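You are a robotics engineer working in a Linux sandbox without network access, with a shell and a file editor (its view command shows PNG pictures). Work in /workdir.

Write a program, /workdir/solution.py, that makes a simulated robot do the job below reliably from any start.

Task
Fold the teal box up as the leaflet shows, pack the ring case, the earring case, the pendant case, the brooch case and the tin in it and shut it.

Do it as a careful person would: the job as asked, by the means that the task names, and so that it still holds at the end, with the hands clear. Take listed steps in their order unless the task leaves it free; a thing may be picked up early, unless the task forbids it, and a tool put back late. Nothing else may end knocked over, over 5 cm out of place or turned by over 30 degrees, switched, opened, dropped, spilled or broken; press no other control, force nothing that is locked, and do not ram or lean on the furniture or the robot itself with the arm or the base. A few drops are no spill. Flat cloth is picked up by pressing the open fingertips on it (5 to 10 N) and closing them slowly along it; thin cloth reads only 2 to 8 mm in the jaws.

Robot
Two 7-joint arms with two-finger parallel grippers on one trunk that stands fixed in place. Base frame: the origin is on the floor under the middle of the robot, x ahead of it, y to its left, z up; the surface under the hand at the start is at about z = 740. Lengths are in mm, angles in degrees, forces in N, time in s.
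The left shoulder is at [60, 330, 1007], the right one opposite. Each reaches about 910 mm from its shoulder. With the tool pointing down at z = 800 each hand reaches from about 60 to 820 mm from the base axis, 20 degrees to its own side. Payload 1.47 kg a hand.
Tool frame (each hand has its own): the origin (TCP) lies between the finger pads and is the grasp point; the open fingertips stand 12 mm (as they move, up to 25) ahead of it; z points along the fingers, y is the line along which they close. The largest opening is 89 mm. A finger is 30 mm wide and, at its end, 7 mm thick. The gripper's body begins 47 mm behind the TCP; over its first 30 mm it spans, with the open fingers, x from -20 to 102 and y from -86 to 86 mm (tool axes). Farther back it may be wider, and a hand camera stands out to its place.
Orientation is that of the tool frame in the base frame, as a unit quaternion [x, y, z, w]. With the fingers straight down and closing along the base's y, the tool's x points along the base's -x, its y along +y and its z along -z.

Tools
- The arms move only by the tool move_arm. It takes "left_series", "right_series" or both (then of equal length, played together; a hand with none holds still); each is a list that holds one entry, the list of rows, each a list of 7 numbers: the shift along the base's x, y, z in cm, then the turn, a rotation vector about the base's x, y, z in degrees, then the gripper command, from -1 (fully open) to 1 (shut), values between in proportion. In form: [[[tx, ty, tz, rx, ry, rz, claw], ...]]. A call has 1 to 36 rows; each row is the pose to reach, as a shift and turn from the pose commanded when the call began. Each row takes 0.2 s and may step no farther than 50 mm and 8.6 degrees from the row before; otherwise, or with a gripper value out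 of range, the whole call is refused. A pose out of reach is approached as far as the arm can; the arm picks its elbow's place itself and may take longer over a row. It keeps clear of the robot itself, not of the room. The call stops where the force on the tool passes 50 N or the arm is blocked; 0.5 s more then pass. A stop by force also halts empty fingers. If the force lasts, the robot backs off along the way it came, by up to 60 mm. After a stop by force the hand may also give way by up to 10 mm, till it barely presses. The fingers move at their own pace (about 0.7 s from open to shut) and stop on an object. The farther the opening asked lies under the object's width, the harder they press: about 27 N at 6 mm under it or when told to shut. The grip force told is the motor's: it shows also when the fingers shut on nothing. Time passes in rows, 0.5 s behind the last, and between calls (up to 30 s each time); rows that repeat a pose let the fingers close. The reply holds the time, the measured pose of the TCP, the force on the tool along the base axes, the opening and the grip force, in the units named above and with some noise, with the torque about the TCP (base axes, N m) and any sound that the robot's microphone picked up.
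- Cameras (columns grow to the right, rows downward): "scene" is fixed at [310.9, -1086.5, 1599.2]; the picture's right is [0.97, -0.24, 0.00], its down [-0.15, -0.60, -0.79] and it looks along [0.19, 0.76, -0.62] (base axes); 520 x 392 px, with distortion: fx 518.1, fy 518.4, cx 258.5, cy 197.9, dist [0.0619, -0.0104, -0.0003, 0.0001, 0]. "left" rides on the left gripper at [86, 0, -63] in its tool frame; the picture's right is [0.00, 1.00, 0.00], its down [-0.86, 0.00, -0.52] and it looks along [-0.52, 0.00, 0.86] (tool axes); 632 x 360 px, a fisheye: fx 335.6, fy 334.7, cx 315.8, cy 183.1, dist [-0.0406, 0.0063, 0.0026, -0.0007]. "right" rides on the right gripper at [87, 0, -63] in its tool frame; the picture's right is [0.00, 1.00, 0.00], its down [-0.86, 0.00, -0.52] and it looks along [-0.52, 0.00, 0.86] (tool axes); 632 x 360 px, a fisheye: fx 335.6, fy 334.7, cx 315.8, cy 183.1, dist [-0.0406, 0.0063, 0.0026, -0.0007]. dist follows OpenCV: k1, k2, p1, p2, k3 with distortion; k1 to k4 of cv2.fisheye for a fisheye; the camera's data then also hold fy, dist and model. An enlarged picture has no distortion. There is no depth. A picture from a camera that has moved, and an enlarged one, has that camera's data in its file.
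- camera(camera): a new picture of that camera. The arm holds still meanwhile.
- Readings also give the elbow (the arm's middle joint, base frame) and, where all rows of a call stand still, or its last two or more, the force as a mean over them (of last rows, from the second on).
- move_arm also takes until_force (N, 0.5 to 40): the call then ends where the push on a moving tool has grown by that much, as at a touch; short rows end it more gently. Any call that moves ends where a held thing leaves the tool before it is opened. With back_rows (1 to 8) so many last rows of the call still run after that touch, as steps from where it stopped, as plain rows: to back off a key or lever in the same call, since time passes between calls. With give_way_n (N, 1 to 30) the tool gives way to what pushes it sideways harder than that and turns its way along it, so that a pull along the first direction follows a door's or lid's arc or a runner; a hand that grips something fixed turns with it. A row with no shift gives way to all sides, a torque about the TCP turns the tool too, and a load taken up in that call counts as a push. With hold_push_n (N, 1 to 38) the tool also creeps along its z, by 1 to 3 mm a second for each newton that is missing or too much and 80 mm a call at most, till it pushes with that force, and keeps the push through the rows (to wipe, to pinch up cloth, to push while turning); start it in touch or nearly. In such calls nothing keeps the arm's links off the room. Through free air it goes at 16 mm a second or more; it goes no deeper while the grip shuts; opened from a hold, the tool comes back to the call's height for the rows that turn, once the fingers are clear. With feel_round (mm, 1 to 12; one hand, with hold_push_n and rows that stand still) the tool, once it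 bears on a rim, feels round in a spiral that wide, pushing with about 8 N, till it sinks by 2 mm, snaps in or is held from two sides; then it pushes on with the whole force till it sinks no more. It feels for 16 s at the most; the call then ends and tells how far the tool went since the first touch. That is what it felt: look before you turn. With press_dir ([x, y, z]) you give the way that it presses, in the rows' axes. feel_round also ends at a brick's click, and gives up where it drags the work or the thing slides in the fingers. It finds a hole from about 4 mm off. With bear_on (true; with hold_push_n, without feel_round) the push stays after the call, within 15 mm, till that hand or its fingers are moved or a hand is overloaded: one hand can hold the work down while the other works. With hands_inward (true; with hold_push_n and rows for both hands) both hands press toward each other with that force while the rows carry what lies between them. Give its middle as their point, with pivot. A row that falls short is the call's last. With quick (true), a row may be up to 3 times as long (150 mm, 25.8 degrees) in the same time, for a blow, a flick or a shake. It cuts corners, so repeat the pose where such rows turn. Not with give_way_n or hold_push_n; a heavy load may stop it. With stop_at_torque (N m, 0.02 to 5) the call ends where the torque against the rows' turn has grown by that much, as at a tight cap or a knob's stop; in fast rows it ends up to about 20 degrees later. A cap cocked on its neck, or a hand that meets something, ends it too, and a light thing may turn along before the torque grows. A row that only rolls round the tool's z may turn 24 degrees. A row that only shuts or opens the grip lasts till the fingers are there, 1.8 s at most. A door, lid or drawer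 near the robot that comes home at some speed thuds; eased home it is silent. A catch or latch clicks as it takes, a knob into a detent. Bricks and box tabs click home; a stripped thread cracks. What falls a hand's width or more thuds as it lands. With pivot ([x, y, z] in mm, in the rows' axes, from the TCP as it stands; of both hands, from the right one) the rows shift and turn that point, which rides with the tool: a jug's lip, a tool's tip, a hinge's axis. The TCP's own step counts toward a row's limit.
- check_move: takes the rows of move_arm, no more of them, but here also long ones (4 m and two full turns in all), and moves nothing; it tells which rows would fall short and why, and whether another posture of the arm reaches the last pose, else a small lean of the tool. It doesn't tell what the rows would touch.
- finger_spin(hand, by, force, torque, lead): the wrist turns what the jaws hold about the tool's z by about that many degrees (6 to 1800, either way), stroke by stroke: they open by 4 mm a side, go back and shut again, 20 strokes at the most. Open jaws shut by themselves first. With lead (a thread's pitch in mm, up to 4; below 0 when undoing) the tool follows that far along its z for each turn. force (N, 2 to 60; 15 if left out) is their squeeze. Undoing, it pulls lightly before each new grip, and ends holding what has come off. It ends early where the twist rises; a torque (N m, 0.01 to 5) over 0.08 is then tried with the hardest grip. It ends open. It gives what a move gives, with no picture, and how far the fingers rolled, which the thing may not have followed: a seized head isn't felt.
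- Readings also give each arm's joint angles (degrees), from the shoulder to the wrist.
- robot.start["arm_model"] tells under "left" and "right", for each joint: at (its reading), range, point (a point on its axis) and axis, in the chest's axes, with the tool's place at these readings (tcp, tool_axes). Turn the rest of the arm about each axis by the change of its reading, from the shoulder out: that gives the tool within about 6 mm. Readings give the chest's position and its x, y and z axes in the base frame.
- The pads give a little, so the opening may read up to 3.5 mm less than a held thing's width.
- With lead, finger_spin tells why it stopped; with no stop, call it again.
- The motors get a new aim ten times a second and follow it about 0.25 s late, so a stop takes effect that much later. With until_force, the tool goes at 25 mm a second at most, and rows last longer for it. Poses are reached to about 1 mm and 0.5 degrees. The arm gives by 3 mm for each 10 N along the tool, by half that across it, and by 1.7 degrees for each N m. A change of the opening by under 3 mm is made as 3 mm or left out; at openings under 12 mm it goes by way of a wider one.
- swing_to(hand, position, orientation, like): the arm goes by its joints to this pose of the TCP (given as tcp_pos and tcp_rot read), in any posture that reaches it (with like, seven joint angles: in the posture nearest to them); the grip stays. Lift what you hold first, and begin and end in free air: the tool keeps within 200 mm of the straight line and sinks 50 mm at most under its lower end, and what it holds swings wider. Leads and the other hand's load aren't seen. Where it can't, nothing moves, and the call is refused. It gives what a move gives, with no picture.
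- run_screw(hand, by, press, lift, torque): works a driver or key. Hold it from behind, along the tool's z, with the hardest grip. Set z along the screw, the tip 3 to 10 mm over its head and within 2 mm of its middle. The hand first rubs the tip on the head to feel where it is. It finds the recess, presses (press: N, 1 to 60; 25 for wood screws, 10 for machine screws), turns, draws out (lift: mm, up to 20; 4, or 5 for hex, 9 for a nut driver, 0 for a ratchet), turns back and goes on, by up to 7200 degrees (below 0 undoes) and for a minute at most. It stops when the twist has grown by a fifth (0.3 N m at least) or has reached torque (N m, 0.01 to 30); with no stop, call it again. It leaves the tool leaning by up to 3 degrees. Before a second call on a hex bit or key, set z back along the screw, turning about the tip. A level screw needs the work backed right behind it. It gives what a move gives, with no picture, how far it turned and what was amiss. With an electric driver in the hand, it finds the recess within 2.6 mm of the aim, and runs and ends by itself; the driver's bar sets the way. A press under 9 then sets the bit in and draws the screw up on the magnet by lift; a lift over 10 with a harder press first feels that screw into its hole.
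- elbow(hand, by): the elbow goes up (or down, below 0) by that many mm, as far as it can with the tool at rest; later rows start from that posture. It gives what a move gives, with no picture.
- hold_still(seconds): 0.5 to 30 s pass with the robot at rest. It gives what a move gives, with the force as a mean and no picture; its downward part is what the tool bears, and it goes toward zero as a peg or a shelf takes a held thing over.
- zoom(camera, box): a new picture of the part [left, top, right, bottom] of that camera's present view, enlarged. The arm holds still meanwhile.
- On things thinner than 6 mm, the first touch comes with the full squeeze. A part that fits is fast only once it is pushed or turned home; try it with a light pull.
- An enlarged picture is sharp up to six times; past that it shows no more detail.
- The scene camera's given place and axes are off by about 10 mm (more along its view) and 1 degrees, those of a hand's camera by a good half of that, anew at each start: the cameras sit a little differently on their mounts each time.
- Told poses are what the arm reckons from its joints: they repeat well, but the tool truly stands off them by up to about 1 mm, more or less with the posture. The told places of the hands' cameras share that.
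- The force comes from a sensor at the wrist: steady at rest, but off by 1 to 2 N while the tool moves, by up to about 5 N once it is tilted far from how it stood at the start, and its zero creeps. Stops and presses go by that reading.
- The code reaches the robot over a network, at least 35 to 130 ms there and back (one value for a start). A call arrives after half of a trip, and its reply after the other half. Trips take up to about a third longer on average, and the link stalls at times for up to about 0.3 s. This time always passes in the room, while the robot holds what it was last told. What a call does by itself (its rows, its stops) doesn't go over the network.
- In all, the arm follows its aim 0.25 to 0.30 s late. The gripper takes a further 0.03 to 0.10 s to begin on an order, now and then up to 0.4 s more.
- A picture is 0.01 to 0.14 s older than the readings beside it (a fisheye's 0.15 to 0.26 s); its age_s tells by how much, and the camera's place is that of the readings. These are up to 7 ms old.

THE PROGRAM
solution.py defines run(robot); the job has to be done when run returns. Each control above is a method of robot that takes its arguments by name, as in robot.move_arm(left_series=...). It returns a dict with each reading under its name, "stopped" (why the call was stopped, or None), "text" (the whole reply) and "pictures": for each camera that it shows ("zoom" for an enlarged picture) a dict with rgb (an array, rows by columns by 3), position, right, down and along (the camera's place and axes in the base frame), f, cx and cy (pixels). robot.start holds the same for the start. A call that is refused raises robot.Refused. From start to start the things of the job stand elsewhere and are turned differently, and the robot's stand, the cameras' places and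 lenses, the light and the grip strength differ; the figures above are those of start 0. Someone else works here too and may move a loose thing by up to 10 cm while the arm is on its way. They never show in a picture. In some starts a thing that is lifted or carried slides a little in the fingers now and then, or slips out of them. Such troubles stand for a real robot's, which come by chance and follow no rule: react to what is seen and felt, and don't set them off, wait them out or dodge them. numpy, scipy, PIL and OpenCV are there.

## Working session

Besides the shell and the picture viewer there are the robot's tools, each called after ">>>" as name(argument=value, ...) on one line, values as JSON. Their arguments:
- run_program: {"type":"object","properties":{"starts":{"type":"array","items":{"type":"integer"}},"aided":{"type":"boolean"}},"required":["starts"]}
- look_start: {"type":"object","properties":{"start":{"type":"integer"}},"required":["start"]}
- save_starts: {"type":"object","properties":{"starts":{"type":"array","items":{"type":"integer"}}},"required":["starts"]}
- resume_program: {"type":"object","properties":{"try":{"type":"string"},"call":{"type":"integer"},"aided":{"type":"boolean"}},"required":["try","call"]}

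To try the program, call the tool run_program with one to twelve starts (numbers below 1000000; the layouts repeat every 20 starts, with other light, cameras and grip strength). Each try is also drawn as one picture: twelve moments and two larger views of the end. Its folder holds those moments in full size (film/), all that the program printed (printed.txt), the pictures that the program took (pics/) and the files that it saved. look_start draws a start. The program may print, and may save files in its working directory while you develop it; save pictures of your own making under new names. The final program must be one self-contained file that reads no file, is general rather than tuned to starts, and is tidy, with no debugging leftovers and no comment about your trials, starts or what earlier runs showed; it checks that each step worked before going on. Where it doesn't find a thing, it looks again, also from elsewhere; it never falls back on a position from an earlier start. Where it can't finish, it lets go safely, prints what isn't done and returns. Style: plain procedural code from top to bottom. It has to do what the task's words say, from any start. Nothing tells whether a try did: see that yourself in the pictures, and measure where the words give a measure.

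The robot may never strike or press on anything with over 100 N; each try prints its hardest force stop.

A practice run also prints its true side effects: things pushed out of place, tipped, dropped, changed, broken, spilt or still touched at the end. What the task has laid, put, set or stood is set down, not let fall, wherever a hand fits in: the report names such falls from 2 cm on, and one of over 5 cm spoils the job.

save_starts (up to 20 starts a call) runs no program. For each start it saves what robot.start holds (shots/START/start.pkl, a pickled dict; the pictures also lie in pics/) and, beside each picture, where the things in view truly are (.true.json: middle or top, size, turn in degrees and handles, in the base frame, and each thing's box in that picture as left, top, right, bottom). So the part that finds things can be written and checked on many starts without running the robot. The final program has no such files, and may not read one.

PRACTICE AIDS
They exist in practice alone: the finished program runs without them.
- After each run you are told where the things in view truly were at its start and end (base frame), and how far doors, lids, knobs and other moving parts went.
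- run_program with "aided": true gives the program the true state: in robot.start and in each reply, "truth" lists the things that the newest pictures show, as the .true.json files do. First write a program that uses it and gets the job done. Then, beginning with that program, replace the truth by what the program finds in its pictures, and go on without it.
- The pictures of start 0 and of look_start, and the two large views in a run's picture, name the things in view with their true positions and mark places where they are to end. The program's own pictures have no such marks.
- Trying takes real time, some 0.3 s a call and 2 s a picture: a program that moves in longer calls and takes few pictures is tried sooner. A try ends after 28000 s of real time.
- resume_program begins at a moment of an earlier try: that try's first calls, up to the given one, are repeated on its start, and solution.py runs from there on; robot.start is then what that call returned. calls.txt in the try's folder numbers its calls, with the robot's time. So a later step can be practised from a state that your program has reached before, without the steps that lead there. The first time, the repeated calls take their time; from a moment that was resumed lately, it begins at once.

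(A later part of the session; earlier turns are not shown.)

```bash
cd /workdir && for f in lib4 lib5 e22 lib6 e23 lib7 e24 e25 e26; do echo "#### $f"; cat dev/$f.py; done; cat dev/L dev/rec.py dev/m.py
```

```text
#### lib4
def Rt(t): return tool((0,cs(t)[1],-cs(t)[0]),(0,-1,0))
def A2(tag=''):
    T={}
    for c in ('scene','right','left'): shot(c); T.update(truth())
    g=lambda n:T.get('teal box '+n,{}).get('now',np.nan); b=T.get('teal box')
    print(f"    {tag} b={g('back wall'):.0f} l={g('lid'):.0f} f={g('lid flap'):.0f} wl={g('left lid wing'):.0f} wr={g('right lid wing'):.0f} ears={g('left back ear'):.0f},{g('right back ear'):.0f} wt={g('wall top'):.0f}",*((loc(b['centre']).round(0),b['yaw'],b['tilt']) if b else ()))
def lidset(h):
    R=Rt(-4); out=np.array([0,-1.,0])
    hinge=np.array([0,-292.7,1.5]); to(h,at(hinge+out*70+Z*80,R))
    seat(h,hinge,out,58,R,5); p0=S['cmd'][h][0]
    W=[(p0+D(0,dv,z),None,None,2) for dv,z in ((1,20),(6,50),(17,85),(34,112),(48,128))]
    to(h,*W,STILL); rep(h,'set'); A2()
    to(h,*W[-2:0:-1],(p0+D(0,-15,35),None,None,3),STILL); A2('rest')
def raise_back(h):
    R=Rt(30); pol=lambda r,a:(0,-81.5-r*cs(a)[0]-13,r*cs(a)[1]-7)
    to(h,at((0,-375,35),R)); down(h,(0,-375,14),R); to(h,at((0,-335,14),R),STILL); rep(h,'under'); A2()
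    for r,a,t in ((232,12,30),(228,25,35),(222,40,35),(210,55,35),(180,68,35),(130,78,35),(85,84,35),(76,88,35),(76,93,35),(76,97,35)):
        R=Rt(t); to(h,at(pol(r,a),R,0,4),STILL); rep(h,f'{r} {a}'); A2()
        if np.linalg.norm(Fl(h))>18: break
    to(h,at(pol(80,75),R,0,4),at(pol(130,65),R,0,4),at(pol(200,52),R,0,4),at(pol(290,45),R,0,4),STILL); A2('rest')
def fold(h,hinge,out,L,R,half,amax,N=14,name=''):
    to(h,at(hinge+out*(L+half+5)+Z*100,R),at(hinge+out*(L+half+5)+Z*60,R))
    seat(h,hinge,out,L+half-7,R,N); lift(h,out,L,0,38,N); letgo(h,out,22); A2('first')
    seat(h,hinge,out,L+half-7,R,7); lift(h,out,L,12,60,7)
    r=L-9
    def P(a):
        c,s=cs(a); return hinge+out*((L if a<90 else r)*c+1.5*s+half)+Z*(L*s-9 if a<90 else r*s-1.5*c)
    to(h,*[at(P(a),R) for a in np.arange(68,amax-8,7.5)],at(P(amax-5),R),STILL)
    for a in np.arange(amax,amax+25,4):
        d=tip(h)-hinge-out*half; m=np.degrees(np.arctan2(d[2],d@out))%360-2; print(f'  over {m:.0f}',Fl(h).round(1)); A2()
        if m>amax-2 or np.linalg.norm(Fl(h))>25: break
        to(h,at(P(a),R),STILL)
    to(h,*[at(P(b),R) for b in np.arange(a-10,85,-9)],at(P(90)+Z*3+out*15,R),at(P(90)+out*30+Z*8,R),at(P(90)+out*30+Z*60,R),step=15); A2('rest')
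def lid_up(h):
    R=Rt(30); pol=lambda r,a:(0,-81.5-r*cs(a)[0]-13,r*cs(a)[1]-7)
    to(h,at((0,-375,120),R),at((0,-375,35),R)); down(h,(0,-375,14),R)
    arc=lambda a:at((0,-139.6-175*cs(a)[0]-13,175*cs(a)[1]),R)
    r=to(h,at((0,-335,14),R),*[arc(a) for a in np.arange(15,101,12)],step=25,until_force=10); rep(h,'arc'); A2()
    r=to(h,at((0,-150,50),R),at((0,-175,30),Rt(-4)),step=20,until_force=10); rep(h,'lid up'); A2()
    assert not r['stopped']
def back_up(h):
    R=Rt(-4); out=np.array([0,-1.,0]); hinge=np.array([0,-81.5,1.5]); L=60
    seat(h,hinge,out,L+8,R,11); A2('seat'); lift(h,out,L,4,40,11); A2('first'); letgo(h,out,22); A2('rest')
    seat(h,hinge,out,L+8,R,7); lift(h,out,L,14,60,8); A2('second')
    P=lambda a:hinge+out*(L*cs(a)[0]+1.5+15)+Z*(L*cs(a)[1]-12)
    for a in (68,76,84,90,95,100,105):
        to(h,at(P(a),R,0,2),STILL); rep(h,a); A2()
        if np.linalg.norm(Fl(h))>16: break
    to(h,*[at(P(b),R) for b in np.arange(a-8,30,-8)],at(P(35)+out*30,R),STILL); A2('rest')
#### lib5
def Rw(t): return tool((0,cs(t)[1],-cs(t)[0]),(1,0,0))
def Rf(su,l=.3): return tool((0,-l,-1),(su,0,0))
def dirn(a): return np.array([0,-cs(a)[0],cs(a)[1]])
HB=np.array([0,-81.5,1.5])
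def lip(h,u):
    out=np.array([0,-1.,0]); hinge=np.array([u,-292.7,1.5]); R=Rw(-4)
    to(h,at(hinge+out*62+Z*100,R),at(hinge+out*62+Z*60,R))
    seat(h,hinge,out,50,R,14); edge=tip(h)[1]+7; lift(h,out,50,0,40,14); letgo(h,out,22); A2('lip')
    R=Rw(45); g=30; n=dirn(135)
    low=lambda dv,z,g:at(np.array([u,edge+dv,z])+n*g/2,R,g)
    to(h,(meas(h)[0]+Z*30,None,None),low(-10,45,g)); to(h,low(-10,25,g),STILL); to(h,low(-10,7,g),until_force=6,step=5)
    to(h,low(24,7,g),STILL,step=10); rep(h,'under'); A2()
    to(h,*[low(24,11,k) for k in (24,18,12,6)],low(24,13,0),(None,None,None,4)); rep(h,'pinched')
    for i in range(2): nudge(h,Fl(h)*[.6,.6,.33]+[0,0,.5]); rep(h,'null')
    A2()
    return edge
def pull_up(h,edge):
    p0,R0=S['cmd'][h]; J0=np.array([tip(h)[0],edge+50,1.5]); off=R0.T@(p0-B(*J0)); hb=J0+[0,211.2,0]; dr=0; path=[]
    for b in (0,6,14,24,36,50,64,76,84,90,96):
        R=Rw(45-min(b,84)*.5); F=Fl(h)
        if path: dr+=np.clip(.5*(5+F@dirn(path[-1][0])),-2,2)
        w=(B(*(hb+(211.2+dr)*dirn(b)))+R@off,R,None); path.append((b,w)); to(h,w,STILL,step=20)
        F=Fl(h); print(f'  b={b} dr={dr:.1f} T={-F@dirn(b):.1f} Q={-F@dirn(b+90):.1f} gap',S['r'][h+'_finger_gap']); A2()
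    to(h,*[w for b,w in path[-2::-1]],STILL,step=20); rep(h,'laid back'); A2()

def ear_home(h,su):
    R=tool((su*.1,.2,-1),(0,-1,0)); P=lambda u,v,z=10:at((su*u,-(78.3+v),z),R)
    to(h,P(60,42,100),P(60,42,70)); down(h,(su*60,-120.3,10),R); zero(h)
    to(h,*[P(*p) for p in ((60,15),(64,-8),(72,-26),(77,-32))],STILL,step=10)
    for u in (80,83,86,89,92):
        to(h,P(u,-33),STILL); print('  ear',u,tip(h).round(1),Fl(h).round(1)); A2()
        if -su*Fl(h)[0]>6: break
    to(h,P(70,-26),P(60,-8),P(55,20),P(55,20,100),step=12); A2('rest')
#### e22
def run(robot):
    init(robot); setbox(); resync(); h=BH
    free(FH,150); swing(FH,B(0,30,200),Rf(-1,.1),0); swing(BH,B(0,-200,160),Rt(10),0)
    lean(FH,0,40,Rf(-1,.1),N=28); resync()
    ear_home(BH,1); ear_home(BH,-1)
    unlean(FH,110); to(BH,at((0,-300,130),Rt(0))); swing(BH,B(40,-340,160),Rw(-4),0)
    lean(FH,0,-200,Rf(-1),lat=(0,7)); resync(); A2()
    edge=lip(h,30); print('edge',edge); snap('a',B(0,-300,30),50)
    unlean(FH,110); lean(FH,-40,0,Rf(-1,.15),lat=(0,0),N=28)
    pull_up(h,edge)
    unlean(FH,110); A2('F up'); lean(FH,-55,-215,Rf(-1),lat=(-7,0)); A2('F on lid')
    p,R=meas(h); to(h,(p+D(*dirn(135))*4,R,claw_of(12),4),(p+D(*dirn(45))*40+D(*dirn(135))*4,R,None),(p+D(0,-40,110),Rw(0),1)); A2('released')
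#### lib6
def fold(h,hinge,out,L,R,half,first=True,N=14):
    to(h,at(hinge+out*(L+half+5)+Z*100,R),at(hinge+out*(L+half+5)+Z*60,R))
    if first: seat(h,hinge,out,L+half-7,R,N); lift(h,out,L,0,38,N); letgo(h,out,22)
    seat(h,hinge,out,L+half-7,R,5); lift(h,out,L,16,60,5,2.5)
    r=L-9
    def P(a):
        c,s=cs(a); return hinge+out*((L if a<90 else r)*c+1.5*s+half)+Z*(L*s-9 if a<90 else r*s-1.5*c)
    to(h,*[at(P(a),R) for a in np.arange(68,166,7.5)],at(P(168),R),STILL)
    for a in np.arange(172,190,3):
        to(h,at(P(a),R),STILL); print(f'  over {a}',tip(h).round(1),Fl(h).round(1))
        if Fl(h)[2]>7: break
    A2()
    to(h,*[at(P(b),R) for b in np.arange(a-10,95,-9)],at(P(95)+Z*3+out*15,R),at(P(90)+out*30+Z*8,R),at(P(90)+out*30+Z*60,R),step=15); A2('rest')
def corner_raise(h):
    R=Rt(-4); out=np.array([0,-1.,0]); hinge=np.array([0,-81.5,1.5]); L=212.7
    to(h,at(hinge+out*(L+25)+Z*100,R)); seat(h,hinge,out,L+10,R,4); A2('seat')
    c=loc(S['cmd'][h][0]+25*R[:,2]); path=[]; dr=0
    for b in (6,15,30,45,60,75,88,94):
        F=Fl(h)
        if path: dr+=np.clip(.5*(F@dirn(path[-1][0])-4),-2,2)
        w=at(c-L*dirn(0)+(L+dr)*dirn(b)+dirn(b+90)*b/90*5,R); path.append((b,w)); to(h,w,STILL,step=20)
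        F=Fl(h); print(f'  b={b} dr={dr:.1f} N={F@dirn(b):.1f} Q={-F@dirn(b+90):.1f}'); A2()
    to(h,*[w for b,w in path[-2:2:-1]],step=20); to(h,(meas(h)[0]+D(*dirn(45))*40,None,None,3),STILL); A2('rest')
def shut(h):
    P=lambda c,r,a,t:at(c+r*dirn(a)-15*loc(-Rt(t)[:,0],1),Rt(t))
    HL=np.array([0,-81.5,59.6])
    to(h,P(HB,250,25,35)); to(h,P(HB,187,22,35),until_force=6)
    to(h,*[P(HB,187,a,35) for a in (35,50,65,80)],P(HL,128,88,35),STILL,step=20,until_force=8); rep(h,'up'); A2()
    for a,t in ((100,35),(112,30),(125,25)):
        to(h,P(HL,128,a,t),STILL,step=15); rep(h,a); A2()
    p,R=meas(FH); to(FH,(p+D(0,30,0),None,None),(p+D(0,120,100),None,None))
    for a,t in ((135,20),(145,15),(153,10),(160,6),(166,3),(171,0),(175,0),(178,0),(180,0),(182,0),(184,0)):
        to(h,P(HL,128,a,t),STILL,step=15); rep(h,a); A2()
        if np.linalg.norm(Fl(h))>25: break
    snap('c',B(0,0,30),60)
    nudge(h,(0,0,15)); A2('15 up'); nudge(h,(0,0,60)); A2('up')
#### e23
def run(robot):
    init(robot); setbox(); resync(); h=BH
    swing(BH,B(100,-280,160),Rt(0),0)
    fold(h,np.array([97,-232,1.5]),np.array([1.,0,0]),50,tool((.07,0,-1),(0,-1,0)),7)
    free(FH); to(BH,at((60,-300,130),Rt(0)),at((-130,-300,130),Rt(0)))
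    swing(FH,B(55,-120,200),Rf(1),0)
    lean(FH,55,-215,Rf(1),lat=(7,0)); resync()
    fold(h,np.array([-97,-232,1.5]),np.array([-1.,0,0]),50,tool((-.07,0,-1),(0,-1,0)),7)
    unlean(FH); to(BH,at((0,-360,130),Rt(0)))
    lean(FH,0,-160,Rf(1),lat=(0,3)); resync()
    fold(h,np.array([0,-292.7,1.5]),np.array([0,-1.,0]),50,Rt(-4),15,first=False)
    unlean(FH,110); lean(FH,40,5,Rf(1,.15),N=28); resync()
    corner_raise(h); unlean(FH,130); snap('a',B(0,-80,60),75)
    R=tool((0,-.5,-1),(1,0,0)); to(FH,at((0,110,130),R),at((0,110,45),R)); zero(FH); resync()
    to(FH,at((0,92,45),R),STILL); rep(FH,'brace')
    shut(h); snap('d',B(0,0,30),60); shot('right','r')
#### lib7
def fold2(h,hinge,out,L,R,half,amax):
    to(h,at(hinge+out*(L+half+5)+Z*100,R),at(hinge+out*(L+half+5)+Z*60,R))
    seat(h,hinge,out,L+half-7,R,5); lift(h,out,L,20,60,3,2.5)
    r=L-9
    def P(a):
        c,s=cs(a); return hinge+out*((L if a<90 else r)*c+1.5*s+half)+Z*(L*s-9 if a<90 else r*s-1.5*c)
    to(h,*[at(P(a),R) for a in np.arange(68,amax,7.5)],at(P(amax),R),STILL); rep(h,'over'); A2()
    to(h,*[at(P(b),R) for b in np.arange(amax-9,60,-9)],at(P(60)+out*30+Z*8,R),at(P(60)+out*30+Z*60,R),step=15); A2('rest')
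def find(name):
    for c in ('scene','left','right'):
        shot(c); T=truth()
        if name in T: return T[name]
def pack(name,h,width,u,v,along_v,camsign):
    t=find(name); c=np.array(t['centre'],float); H_=t['size'][2]; a=np.radians(t['yaw'])
    ax=[np.array([np.cos(a+k*np.pi/2),np.sin(a+k*np.pi/2),0]) for k in range(4) if abs(t['size'][k%2]-width)<2]
    y=max(ax,key=lambda y:np.cross(y,-Z)@[0,SG[h],0]+.5*np.cross(y,-Z)@[1,0,0]); R=frame(-Z,np.cross(y,-Z))
    g=width+16; zt=H_-18
    P=lambda z,g:(np.array([c[0],c[1],740+z+reach(g)]),R,claw_of(g))
    swing(h,P(130,g)[0],R,0); to(h,P(130,g),STILL); S['cmd'][h]=meas(h); to(h,P(H_+15,g),STILL); zero(h)
    to(h,P(zt,g),until_force=6,step=10); rep(h,'down')
    to(h,(None,None,claw_of(width-8),5)); rep(h,'grip')
    to(h,(S['cmd'][h][0]+Z*110,None,None),STILL); S['r']=S['robot'].hold_still(seconds=1); rep(h,'weight')
    R2=tool((0,0,-1),(camsign,0,0) if along_v else (0,camsign,0)); tz=lambda z:B(u,v,z+reach(g))
    swing(h,tz(zt+120),R2,0); to(h,(tz(zt+75),R2,None),STILL); zero(h)
    to(h,(tz(zt+8),R2,None),until_force=6,step=10); rep(h,'in'); to(h,(tz(zt),R2,None),until_force=4,step=3); rep(h,'set')
    to(h,(None,None,claw_of(width+5),4)); to(h,(tz(150),None,None),STILL); S['cmd'][h]=meas(h)
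    t=find(name); print(name,loc(t['centre']).round(1),t['yaw'],t['tilt'])
#### e24
def run(robot):
    init(robot); setbox(); resync(); h=FH
    R=tool((0,-.6,-1),(1,0,0))
    to(h,at((50,90,130),R),at((50,66,80),R),STILL); zero(h); down(h,(50,66,66),R,f=4); rep(h)
    nudge(h,(0,0,-3)); rep(h)
    to(BH,(meas(BH)[0]+D(0,-100,100),None,None),STILL); A2('B off')
    for i in range(14):
        F=Fl(h); nudge(h,(.6*F[0],.6*F[1],-2.0)); rep(h,f'{i}'); A2()
        if Fl(h)[2]>38: break
    snap('c',B(0,0,30),60)
    nudge(h,(0,0,25)); A2('25 up'); nudge(h,(0,40,60)); A2('up'); snap('d',B(0,0,30),60)
#### e25
def find(name):
    for c in ('scene','left','right'):
        shot(c); T=truth()
        if name in T: return T[name]
    return {'earring case':dict(centre=[749,296,753],size=[55,42,26],yaw=25,tilt=0),'pendant case':dict(centre=[498,411,753],size=[70,46,26],yaw=91,tilt=0)}[name]
def run(robot):
    init(robot); setbox(); resync(); h=BH
    pack('earring case','left',42,0,30,True,1); resync()
    pack('pendant case','left',70,-42,-36,False,1); resync()
    to(FH,(meas(FH)[0]+[0,250,50],None,None))
    pack('brooch case','right',50,48,-36,False,-1); resync()
    pack('tin','right',47,58,28,True,1); resync()
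    snap('a',B(0,-80,30),70); A2()
#### e26
def run(robot):
    init(robot); setbox(); resync(); h=BH
    R=tool((0,-1.2,-1),(1,0,0))
    swing(FH,B(0,150,190),R,0); swing(BH,B(0,-330,190),Rt(0),0)
    to(FH,at((0,110,130),R),at((0,105,32),R),STILL); zero(FH); to(FH,at((0,88.5,32),R),STILL); rep(FH,'brace'); A2()
    R=Rt(-4); out=np.array([0,-1.,0]); hinge=np.array([0,-81.5,1.5]); L=212.7
    to(h,at(hinge+out*(L+50)+Z*100,R),at(hinge+out*(L+50)+Z*14,R)); seat(h,hinge,out,L+10,R,4); A2('seat'); rep(FH)
    c=loc(S['cmd'][h][0]+25*R[:,2])
    for b,dr in ((8,0),(18,0),(30,-2),(45,-6)):
        to(h,at(c-L*dirn(0)+(L+dr)*dirn(b)+dirn(b+90)*b/90*5,R),STILL,step=20); F=Fl(h); print(f'  b={b} N={F@dirn(b):.1f} Q={-F@dirn(b+90):.1f}'); A2()
    P=lambda c,r,a,t:at(c+r*dirn(a)+1.5*dirn(a-90)-15*loc(-Rt(t)[:,0],1),Rt(t))
    HL=np.array([0,-81.5,59.6])
    for w in (P(HB,195,60,15),P(HB,187,78,30),P(HL,128,90,35),P(HL,125,105,35),P(HL,110,120,30),P(HL,85,135,20),P(HL,62,148,8),P(HL,55,155,0)):
        to(h,w,STILL,step=20); rep(h); A2()
    snap('a',B(0,0,60),60)
    RF=tool((0,-1.2,-1),(1,0,0)); Q=lambda v,z:at((0,v+4.5,z-5.4),RF)
    to(FH,Q(115,40),Q(115,130),Q(96,130),STILL); zero(FH); A2('F off')
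    for v,z in ((77,108),(69,100),(60,95)):
        to(FH,Q(v,z),STILL,step=10); rep(FH); A2()
    snap('b',B(0,0,60),60)
    for a,v,z in ((159,61,86),(162,62,81),(165,64,78)):
        move(right=[P(HL,55,a,0),STILL],left=[Q(v,z),STILL]); rep(h); rep(FH); A2()
    to(FH,Q(90,95),Q(90,120),STILL); A2('F away'); snap('c',B(0,0,60),60)
    for a in (170,175,179):
        to(h,P(HL,55,a,0),STILL); rep(h); A2()
    RF=tool((0,-.6,-1),(1,0,0)); to(FH,at((0,62,100),RF),STILL); zero(FH); down(FH,(0,62,66),RF,f=8); A2()
    to(BH,(meas(BH)[0]+D(0,0,10),None,None),(meas(BH)[0]+D(0,-100,100),None,None),STILL); A2('B off')
    for i in range(6):
        F=Fl(FH); nudge(FH,(.6*F[0],.6*F[1],-2.5)); rep(FH,f'{i}'); A2()
        if Fl(FH)[2]>15: break
    unlean(FH); A2('up'); S['r']=robot.hold_still(seconds=20); A2('20 s'); snap('d',B(0,0,30),60)
#!/bin/bash
cat $(ls -d /workdir/runs/${1}* | tail -1)/log.txt | cut -c1-${2:-230}
import pickle,glob
def load(run):
    d=sorted(glob.glob(f'/workdir/runs/{run}*'))[0] if not run.startswith('/') else run
    out=[]
    with open(d+'/rec.pkl','rb') as f:
        while True:
            try: out.append(pickle.load(f))
            except EOFError: return out
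def pics(run):
    o=[]
    for r in load(run):
        if 'left_tcp_pos' in r['reply']: last=r['reply']
        if r['name'] in('camera','zoom'):
            k='zoom' if r['name']=='zoom' else r['kw']['camera']
            o.append(dict(r['reply']['pictures'][k],cam=r['kw']['camera'],truth={t['name']:t for t in r['reply'].get('truth') or []},reply=last,n=r['n'],state=r['state']))
    return o
import sys,glob,cv2,numpy as np,os
run=sorted(glob.glob('/workdir/runs/*'))[-1] if sys.argv[1]=='.' else glob.glob(f'/workdir/runs/{sys.argv[1]}*')[0]
cols=int(sys.argv[2]); sc=float(sys.argv[3])
fs=[]
for a in sys.argv[4:]: fs+=sorted(glob.glob(f'{run}/{a}.png'),key=os.path.getmtime if not a.startswith(('pics','film')) else None)
ims=[]
for f in fs:
    im=cv2.imread(f); im=cv2.resize(im,None,fx=sc,fy=sc,interpolation=cv2.INTER_AREA); im=(255*(im/255.)**.75).astype(np.uint8)
    cv2.putText(im,os.path.basename(f)[:-4],(3,14),0,.5,(0,0,255),1); ims.append(im)
h=max(i.shape[0] for i in ims);w=max(i.shape[1] for i in ims)
ims=[np.pad(i,((0,h-i.shape[0]),(0,w-i.shape[1]),(0,0))) for i in ims]
while len(ims)%cols: ims.append(ims[0]*0)
cv2.imwrite('/workdir/v/m.png',np.vstack([np.hstack(ims[i:i+cols]) for i in range(0,len(ims),cols)])); print(run,len(fs))
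```

View /workdir/start0/pics/000_scene.png

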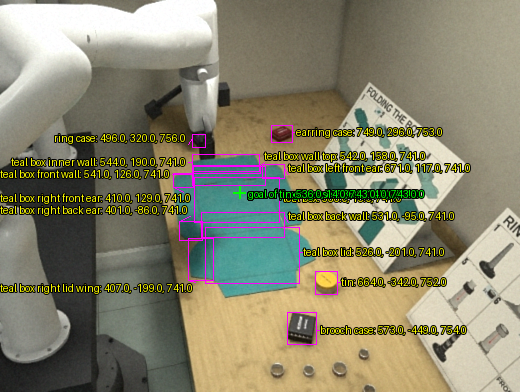

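```bash
cd /workdir; ls runs | tr '\n' ' '; for f in e14 e15 e17; do echo "#### $f"; cat dev/$f.py; done
```

```text
002_start7 004_start0 005_start0 006_start0 007_start0 008_start0 009_start0 010_start0 011_start0 012_start0 013_start0 014_start0 015_start0 016_start0 017_start0 018_start0 019_start0 020_start0 021_start0 022_start0 023_start0 024_start0 025_start0 026_start0 027_start0 028_start0 029_start0 030_start0 031_start0 032_start0 033_start0 034_start0 035_start0 036_start0 037_start0 038_start0 039_start1 039_start12 039_start16 039_start18 039_start2 039_start5 040_start0 040_start3 040_start4 040_start6 040_start7 040_start8 040_start9 041_start10 041_start11 041_start13 041_start14 041_start15 041_start17 041_start19 #### e14
def run(robot):
    init(robot); setbox(); resync(); h=FH
    for i in range(9):
        nudge(h,(0,0,-2.5)); rep(h,f'{i}'); allang(cams=('scene',))
        if Fl(h)[2]>42: break
    nudge(h,(0,0,10)); rep(h); allang(cams=('scene',))
    to(h,(None,None,claw_of(30),4)); to(h,(S['cmd'][h][0]+Z*90,None,None)); allang('end')
#### e15
def run(robot):
    init(robot); setbox(); resync(); h=BH
    nudge(h,(0,0,3)); zero(h)
    for i in range(16):
        F=Fl(h); nudge(h,(.6*F[0],.6*F[1],-2.0)); rep(h,f'{i}'); a1()
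        if i==6: to(FH,(None,None,claw_of(13),4)); rep(FH); a1('loose')
        if Fl(h)[2]>44: break
    to(FH,(None,None,claw_of(8),4)); rep(FH); a1('tight'); rep(h)
    nudge(h,(0,0,20)); a1('up'); to(FH,(None,None,claw_of(30),4)); a1('open');  nudge(h,(0,0,40)); to(FH,(S['cmd'][FH][0]+Z*90,None,None)); a1('end')
#### e17
def lidpt(b,l,s,n=0):
    """(v,z) of a point s along the lid, n behind it"""
    return np.array([-81.5,1.5])+58.1*np.array([-cs(b)[0],cs(b)[1]])+s*np.array([-cs(b+l)[0],cs(b+l)[1]])-n*np.array([cs(b+l)[1],cs(b+l)[0]])
def run(robot):
    init(robot); setbox(); resync()
    h=BH
    R=tool((0,-.07,-1),(-1,0,0)); out=np.array([0,-1.,0])
    hinge=np.array([0,-292.7,1.5]); to(h,at(hinge+out*62+Z*80,R))
    seat(h,hinge,out,50,R,6); allang('seat')
    c=tip(h); p0=S['cmd'][h][0]; e0=lidpt(0,0,203)
    for b,l,f in ((3,2,1),(7,5,1),(12,9,2),(20,13,3),(30,16,3),(40,20,4)):
        e=lidpt(b,l,153)+50*np.array([-cs(b+l+f)[0],cs(b+l+f)[1]])
        to(h,(p0+D(0,*(e-e0)),None,None,3),STILL); rep(h,f'{b} {l}'); allang()
    snap('a',B(0,-120,60),90)
```

```bash
cd /workdir && for r in 017 018 019 020 021; do echo "== $r"; dev/L $r 150 | tail -42; done 2>/dev/null | cut -c1-150 | head -170
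```

```text
== 017
  box [539.0, 20.0, 741.0] -179.0 0
[90 62 44 91 0] t=271.8 l tcp=[ -0.   44.7 115.2] F=[0.4 1.5 2.6] gap=0.0 
   A  fw=91 iw=47 lbe=78 lfe=92 ls=80 rfe=93 rs=83 wt=12 [0. 0.] -179.0 0
[90 75 40 80 58] t=273.7 l tcp=[ -0.2  68.1 102.5] F=[-0.1 -1.2  3.4] gap=58.0 
   A  fw=89 iw=61 lbe=78 lfe=90 ls=80 rbe=-39 rfe=90 rs=83 wt=14 [0. 0.] -179.0 0
[90 90 39 68 59] t=275.6 l tcp=[ 0.1 67.1 89. ] F=[ 0.1 -1.1  3.1] gap=58.0 
   A  fw=88 iw=78 lbe=78 lfe=89 ls=80 rbe=-39 rfe=89 rs=83 wt=14 [0. 0.] -179.0 0
[90 105 40 57 58] t=277.5 l tcp=[ 0.1 67.3 79.2] F=[-0.4 -0.3  3.7] gap=58.0 
   A  fw=89 iw=90 lbe=78 lfe=90 ls=80 rbe=-39 rfe=89 rs=83 wt=13 [0. 0.] -179.0 0
[90 118 43 49 53] t=279.4 l tcp=[ 0.1 67.1 73. ] F=[-0.9 -1.7  6.8] gap=53.6 
   A  fw=90 iw=101 lbe=78 lfe=90 ls=81 rfe=90 rs=83 wt=11 [0. 0.] -179.0 0
[90 130 46 41 42] t=282.4 l tcp=[ 0.5 63.2 68.4] F=[-1.3 -1.6  8.2] gap=42.8 stopped in row 5 (left hand): the held thing left the tool; the comman
   A  fw=90 iw=108 lbe=78 lfe=90 ls=82 rfe=90 rs=83 wt=11 [0. 1.] -179.0 0
[90 142 51 34 34] t=284.4 l tcp=[ 1.1 65.6 66.4] F=[-3.5  1.  14.8] gap=35.6 
   A  fw=90 iw=113 lbe=78 lfe=90 ls=83 rfe=90 rs=83 wt=15 [0. 0.] -179.0 0
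[90 154 57 29 27] t=286.3 l tcp=[ 1.3 68.2 64.1] F=[-5.5  1.6 19.1] gap=31.0 
   A  fw=90 iw=117 lbe=78 lfe=90 ls=84 rfe=90 rs=84 wt=20 [0. 0.] -179.0 0
[90 166 64 24 19] t=288.8 l tcp=[ 1.4 71.1 58.3] F=[-6.1  1.2 19.4] gap=24.8 
   A  fw=90 iw=119 lbe=78 lfe=90 ls=86 rfe=90 rs=86 wt=32 [0. 0.] -179.0 0
[90 180 73 20 9] t=291.2 l tcp=[ 1.6 77.  51.1] F=[-3.6  1.  14.3] gap=11.9 
   A  fw=90 iw=122 lbe=78 lfe=90 ls=87 rfe=90 rs=87 wt=53 [0. 0.] -179.0 0
[90 180 77 20 0] t=293.3 l tcp=[ 1.8 78.4 49.4] F=[-2.3  3.2 10.8] gap=9.4 
   A  fw=90 iw=121 lbe=78 lfe=90 ls=88 rfe=90 rs=88 wt=59 [0. 0.] -179.0 0
   A end fw=51 iw=72 lbe=78 lfe=85 ls=87 rfe=85 rs=88 wt=29 [0. 4.] -179.0 0
== 018
  box [539.0, 20.0, 741.0] -179.0 0
[0] t=294.7 l tcp=[ 1.9 78.3 49.5] F=[-4.3  4.3 14.9] gap=9.4 
   A  fw=90 iw=120 lbe=78 lfe=90 ls=88 rfe=90 rs=88 wt=59 [0. 0.] -179.0 0
[1] t=296.0 l tcp=[ 1.9 78.3 49.4] F=[-7.2  5.8 20.7] gap=9.4 
   A  fw=90 iw=120 lbe=78 lfe=90 ls=88 rfe=90 rs=88 wt=60 [0. 0.] -179.0 0
[2] t=297.3 l tcp=[ 2.  78.3 49.4] F=[-9.   6.8 24.6] gap=9.4 
   A  fw=90 iw=120 lbe=78 lfe=90 ls=88 rfe=90 rs=88 wt=60 [0. 0.] -179.0 0
[3] t=298.6 l tcp=[ 2.5 78.1 48.6] F=[-10.7   7.8  29. ] gap=9.4 
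   A  fw=90 iw=119 lbe=78 lfe=90 ls=88 rfe=90 rs=88 wt=60 [0. 0.] -179.0 0
[4] t=299.9 l tcp=[ 2.8 78.3 47.1] F=[-9.8  7.8 29.6] gap=9.4 
   A  fw=90 iw=119 lbe=78 lfe=90 ls=88 rfe=90 rs=88 wt=61 [ 1. -0.] -179.0 0
[5] t=301.2 l tcp=[ 3.6 77.9 44.7] F=[-9.1  7.5 30. ] gap=9.4 
   A  fw=90 iw=119 lbe=78 lfe=90 ls=88 rfe=90 rs=88 wt=61 [ 1. -0.] -179.0 0
[6] t=302.5 l tcp=[ 4.3 77.9 42.8] F=[-8.1  7.3 30.3] gap=9.4 
   A  fw=90 iw=119 lbe=78 lfe=90 ls=88 rfe=90 rs=88 wt=61 [ 1. -0.] -179.0 0
[7] t=303.9 l tcp=[ 4.6 78.  41.2] F=[-7.2  7.  30.6] gap=9.4 
   A  fw=90 iw=118 lbe=78 lfe=90 ls=88 rfe=90 rs=88 wt=61 [ 1. -0.] -179.0 0
[8] t=305.2 l tcp=[ 5.3 78.  38.6] F=[-6.5  7.9 30.7] gap=9.4 
   A  fw=90 iw=118 lbe=78 lfe=90 ls=88 rfe=90 rs=88 wt=62 [ 1. -0.] -179.0 0
[] t=306.5 l tcp=[ 5.3 78.  38.6] F=[ 3.6  2.6 11.7] gap=9.4 
   A  fw=90 iw=118 lbe=78 lfe=90 ls=88 rfe=90 rs=88 wt=62 [ 1. -0.] -179.0 0
   A end fw=51 iw=72 lbe=78 lfe=85 ls=87 rfe=86 rs=89 wt=35 [0. 8.] -179.0 0
== 019
  box [539.0, 20.0, 741.0] -179.0 0
   RESYNC right [ 1.3 -3.9 20.6] [0.1, -1.3, -1.8]
   TXT right hand out of reach, approached as far as the arm can: row 7 (row 7: the arm would meet the other arm; short by 4.0 mm and 0.0 degrees)
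[0] t=303.4 r tcp=[-95.1  76.1  87.4] F=[-0.5 -0.9  2.8] gap=0.0 
[] t=303.4 l tcp=[ 2.1 78.1 49.4] F=[-1.8  2.8 10.3] gap=9.4 
   A  fw=90 iw=120 lbe=78 lfe=90 ls=88 rbe=-39 rfe=90 rs=88 wt=60 [0. 0.] -179.0 0
[1] t=304.8 r tcp=[-94.8  76.3  86.7] F=[-1.8 -2.5  6.1] gap=0.0 
[] t=304.8 l tcp=[ 2.1 78.2 49.4] F=[-1.6  2.8 10.1] gap=9.4 
   A  fw=90 iw=120 lbe=78 lfe=90 ls=88 rbe=-39 rfe=90 rs=88 wt=60 [0. 0.] -179.0 0
[2] t=306.1 r tcp=[-94.8  76.4  86.5] F=[-2.9 -3.9  9.6] gap=0.0 
[] t=306.1 l tcp=[ 2.1 78.2 49.3] F=[-1.6  2.9  9.8] gap=9.4 
   A  fw=90 iw=119 lbe=78 lfe=90 ls=88 rbe=-39 rfe=90 rs=88 wt=60 [0. 0.] -179.0 0
[3] t=307.4 r tcp=[-94.6  76.6  86.3] F=[-4.2 -5.2 12.9] gap=0.0 
[] t=307.4 l tcp=[ 2.2 78.3 49.2] F=[-1.4  3.   9.5] gap=9.4 
   A  fw=90 iw=119 lbe=78 lfe=90 ls=88 rbe=-39 rfe=90 rs=88 wt=61 [ 1. -0.] -179.0 0
[4] t=308.7 r tcp=[-94.5  76.7  86.2] F=[-4.6 -5.3 15.6] gap=0.0 
[] t=308.7 l tcp=[ 2.4 78.4 49.1] F=[-0.9  3.   9.2] gap=9.4 
   A  fw=90 iw=119 lbe=78 lfe=90 ls=88 rbe=-39 rfe=90 rs=88 wt=61 [ 1. -0.] -179.0 0
[5] t=310.0 r tcp=[-94.4  77.1  86.2] F=[-6.4 -7.2 20.4] gap=0.0 
[] t=310.0 l tcp=[ 2.6 78.6 49. ] F=[-0.7  3.4  8.9] gap=9.4 
   A  fw=90 iw=118 lbe=78 lfe=90 ls=88 rbe=-39 rfe=90 rs=88 wt=61 [ 1. -0.] -180.0 1
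[6] t=311.3 r tcp=[-94.4  77.8  86.2] F=[-7.7 -8.6 23.6] gap=0.0 
[] t=311.3 l tcp=[ 2.9 78.9 48.9] F=[-0.3  3.8  8.5] gap=9.4 
   A  fw=90 iw=118 lbe=78 lfe=90 ls=88 rbe=-39 rfe=90 rs=88 wt=62 [ 1. -0.] -180.0 1
[7] t=312.8 r tcp=[-94.2  78.1  86.1] F=[-8.8 -9.4 27.7] gap=0.0 
[] t=312.8 l tcp=[ 3.1 79.1 48.8] F=[0.4 4.1 8. ] gap=9.4 
   A  fw=90 iw=117 lbe=78 lfe=90 ls=88 rbe=-39 rfe=90 rs=88 wt=63 [ 1. -0.] -180.0 1
[8] t=314.1 r tcp=[-93.7  78.4  85.9] F=[-10.1 -10.6  31. ] gap=0.0 
[] t=314.1 l tcp=[ 3.3 79.4 48.5] F=[0.9 4.4 7.6] gap=9.4 
   A  fw=90 iw=116 lbe=78 lfe=90 ls=88 rbe=-39 rfe=90 rs=88 wt=64 [ 1. -0.] -180.0 1
[9] t=315.4 r tcp=[-93.5  78.6  85.8] F=[-10.5 -10.6  33.6] gap=0.0 
[] t=315.4 l tcp=[ 3.6 79.5 48.3] F=[1.7 4.5 7.1] gap=9.7 
   A  fw=90 iw=114 lbe=78 lfe=90 ls=88 rbe=-39 rfe=90 rs=88 wt=66 [1. 1.] -180.0 1
   A open fw=90 iw=108 lbe=78 lfe=90 ls=88 rbe=-39 rfe=90 rs=88 wt=70 [2. 2.] -180.0 6
   A end fw=88 iw=99 lbe=78 lfe=89 ls=88 rbe=-39 rfe=89 rs=88 wt=53 [ 2. 10.] -179.0 0
== 020
  box [539.0, 20.0, 741.0] -179.0 0
[0] t=307.3 r tcp=[-94.6  76.2  87.8] F=[-0.6 -0.1  1.2] gap=0.0 
      90.4 59.9 119.6 tab [75.2  3.6] 87.9 87.9 0
[1] t=308.6 r tcp=[-94.6  76.5  87. ] F=[-1.3 -0.9  4.3] gap=0.0 
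      90.4 60.0 119.6 tab [75.3  3.6] 88.0 88.0 0
[2] t=309.9 r tcp=[-94.8  76.3  86.9] F=[ 0.3 -0.3  5.8] gap=0.0 
      90.4 60.0 119.5 tab [75.2  3.6] 88.0 88.0 0
[3] t=311.3 r tcp=[-94.8  76.3  86.6] F=[-0.8 -1.6  8.8] gap=0.0 
      90.4 60.1 119.4 tab [75.2  3.6] 88.0 88.0 0
[4] t=312.7 r tcp=[-94.8  76.3  86.5] F=[-1.1 -1.4 11.4] gap=0.0 
      90.4 60.2 119.3 tab [75.2  3.6] 88.0 88.0 0
[5] t=314.0 r tcp=[-94.6  76.3  86.4] F=[-1.3 -1.  13.9] gap=0.0 
      90.4 60.3 119.2 tab [75.1  3.6] 88.0 88.0 0
[6] t=315.4 r tcp=[-94.7  76.2  86.4] F=[ 0.4  0.3 14.5] gap=0.0 
      90.4 60.4 119.2 tab [75.2  3.6] 88.0 88.0 0
[] t=318.1 l tcp=[ 1.8 77.7 49.4] F=[ 0.1 -1.9  0.1] gap=13.7 
     loose 90.0 64.8 109.6 tab [69.6  3.4] 88.1 88.1 0
[7] t=319.4 r tcp=[-94.9  76.8  85.8] F=[-2.2 -1.  18.1] gap=0.0 
      89.6 66.6 107.5 tab [69.2  3.4] 88.1 88.1 0
[8] t=320.8 r tcp=[-95.   76.6  85.3] F=[-1.3 -1.  19.8] gap=0.0 
      89.5 70.7 103.7 tab [69.4  2.9] 88.3 88.3 0
[9] t=322.1 r tcp=[-95.1  76.6  85.3] F=[-0.6 -1.2 22.3] gap=0.0 
      89.5 70.8 103.6 tab [69.4  2.9] 88.3 88.3 0
[10] t=323.4 r tcp=[-95.   76.4  85.3] F=[-1.  -1.7 24.1] gap=0.0 
      89.5 70.9 103.5 tab [69.4  2.9] 88.3 88.3 0
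[11] t=324.7 r tcp=[-95.   76.4  85.3] F=[-1.3 -1.7 26.6] gap=0.0 
      89.5 70.9 103.4 tab [69.3  2.9] 88.3 88.3 0
[12] t=326.0 r tcp=[-95.1  76.3  85.2] F=[ 1.3  0.3 28. ] gap=0.0 
      89.5 71.0 103.4 tab [69.4  2.9] 88.3 88.3 0
[13] t=327.3 r tcp=[-95.1  76.4  85.2] F=[-2.3 -2.7 32.5] gap=0.0 
      89.5 71.1 103.2 tab [69.3  2.9] 88.3 88.3 0
[14] t=328.6 r tcp=[-95.2  76.3  85.1] F=[-0.3 -1.2 34. ] gap=0.0 
      89.5 71.1 103.1 tab [69.2  2.9] 88.3 88.3 0
[15] t=330.0 r tcp=[-95.2  76.2  85. ] F=[-0.6 -0.8 36.5] gap=0.0 
      89.5 71.2 103.0 tab [69.2  2.9] 88.3 88.3 0
[] t=331.7 l tcp=[ 1.8 77.9 49.6] F=[ 1.1 -0.5  0. ] gap=13.3 
     tight 89.5 71.1 103.2 tab [69.3  2.9] 88.3 88.3 0
[] t=331.7 r tcp=[-95.2  76.1  85.1] F=[-0.7 -0.9 36.7] gap=0.0 
     up 90.4 69.7 110.3 tab [75.2  2.6] 88.3 88.3 0
     open 90.4 69.9 109.0 tab [74.1  2.6] 88.4 88.4 0
     end 89.9 69.6 109.3 tab [74.1  2.7] 88.3 88.4 0
== 021
      90.2 80.0 99.2 tab [74.1  1.4] 88.8 88.8 0
[8] t=363.5 l tcp=[-1.  75.9 86.3] F=[-1.  -0.  19.3] gap=0.0 
      90.2 80.0 99.2 tab [74.1  1.4] 88.8 88.8 0
[9] t=364.8 l tcp=[-1.1 75.9 86.3] F=[-0.8  0.1 21.9] gap=0.0 
      90.2 80.0 99.2 tab [74.1  1.4] 88.8 88.8 0
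[10] t=366.1 l tcp=[-1.1 75.7 86.2] F=[-1.2  0.5 24.8] gap=0.0 
      90.4 80.2 99.0 tab [74.1  1.4] 88.8 88.8 0
[11] t=367.4 l tcp=[-1.1 75.6 85.8] F=[-2.1  1.1 27.7] gap=0.0 
      90.4 83.1 96.2 tab [74.1  1.1] 88.9 88.9 0
[12] t=368.7 l tcp=[-1.1 75.8 85.6] F=[-0.2  0.7 29.8] gap=0.0 
      90.4 84.5 94.7 tab [74.   0.9] 89.0 89.0 0
[13] t=370.1 l tcp=[-1.1 75.8 85.4] F=[-1.8  0.3 32.9] gap=0.0 
      90.4 86.2 93.0 tab [74.   0.7] 89.1 89.1 0
[14] t=371.4 l tcp=[-1.1 75.8 85.3] F=[-0.8  0.1 34. ] gap=0.0 
      90.4 87.0 92.4 tab [74.2  0.6] 89.1 89.1 0
[15] t=372.7 l tcp=[-1.2 75.8 85.2] F=[-0.9  0.5 36.7] gap=0.0 
      90.4 88.0 92.4 tab [75.2  0.5] 89.1 89.1 0
time: 372.7
left_tcp_pos: [533.2, 91.7, 825.2]
left_tcp_rot: [0.695, 0.719, 0.007, 0.015]
left_contact_force: [-0.9, 0.0, 36.5]
left_mean force: [-1.06, 0.17, 36.55]
left_moment: [0.09, 0.05, -0.01]
left_finger_gap: 0.0
left_grasp_force: 20.8
left_joint angles: [30.5, 20.8, -4.0, 115.4, 1.8, 41.9, 117.5]
left_elbow: [193.9, 254.9, 1262.1]
right_tcp_pos: [470.8, -112.8, 914.0]
right_tcp_rot: [0.711, -0.688, -0.104, -0.1]
right_contact_force: [0.3, -0.1, 0.3]
right_mean force: [0.19, 0.0, 0.26]
right_moment: [-0.01, 0.04, -0.01]
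right_finger_gap: 0.0
right_grasp_force: 20.9
right_joint angles: [48.8, -0.8, -26.7, 129.2, 20.8, 47.7, 96.5]
right_elbow: [105.9, -313.0, 1301.0]
left joints allow a turn about the tool's z of: [330.0, -90.0]
chest position: [-0.5, -0.3, 1007.0]
chest axes: [[1.0, 0.0, 0.0007], [0.0, 1.0, 0.0001], [-0.0007, -0.0001, 1.0]]
     up 89.5 88.1 91.2 tab [74.1  0.6] 89.2 89.2 0
     end 89.5 88.1 91.2 tab [74.1  0.6] nan 89.2 0
  ANG a {'wall top': 88.1, 'right back ear': -39.0, 'front wall': 89.5, 'inner wall': 91.2, 'left front ear': 89.6, 'right front ear': 89.6, 'right si
```

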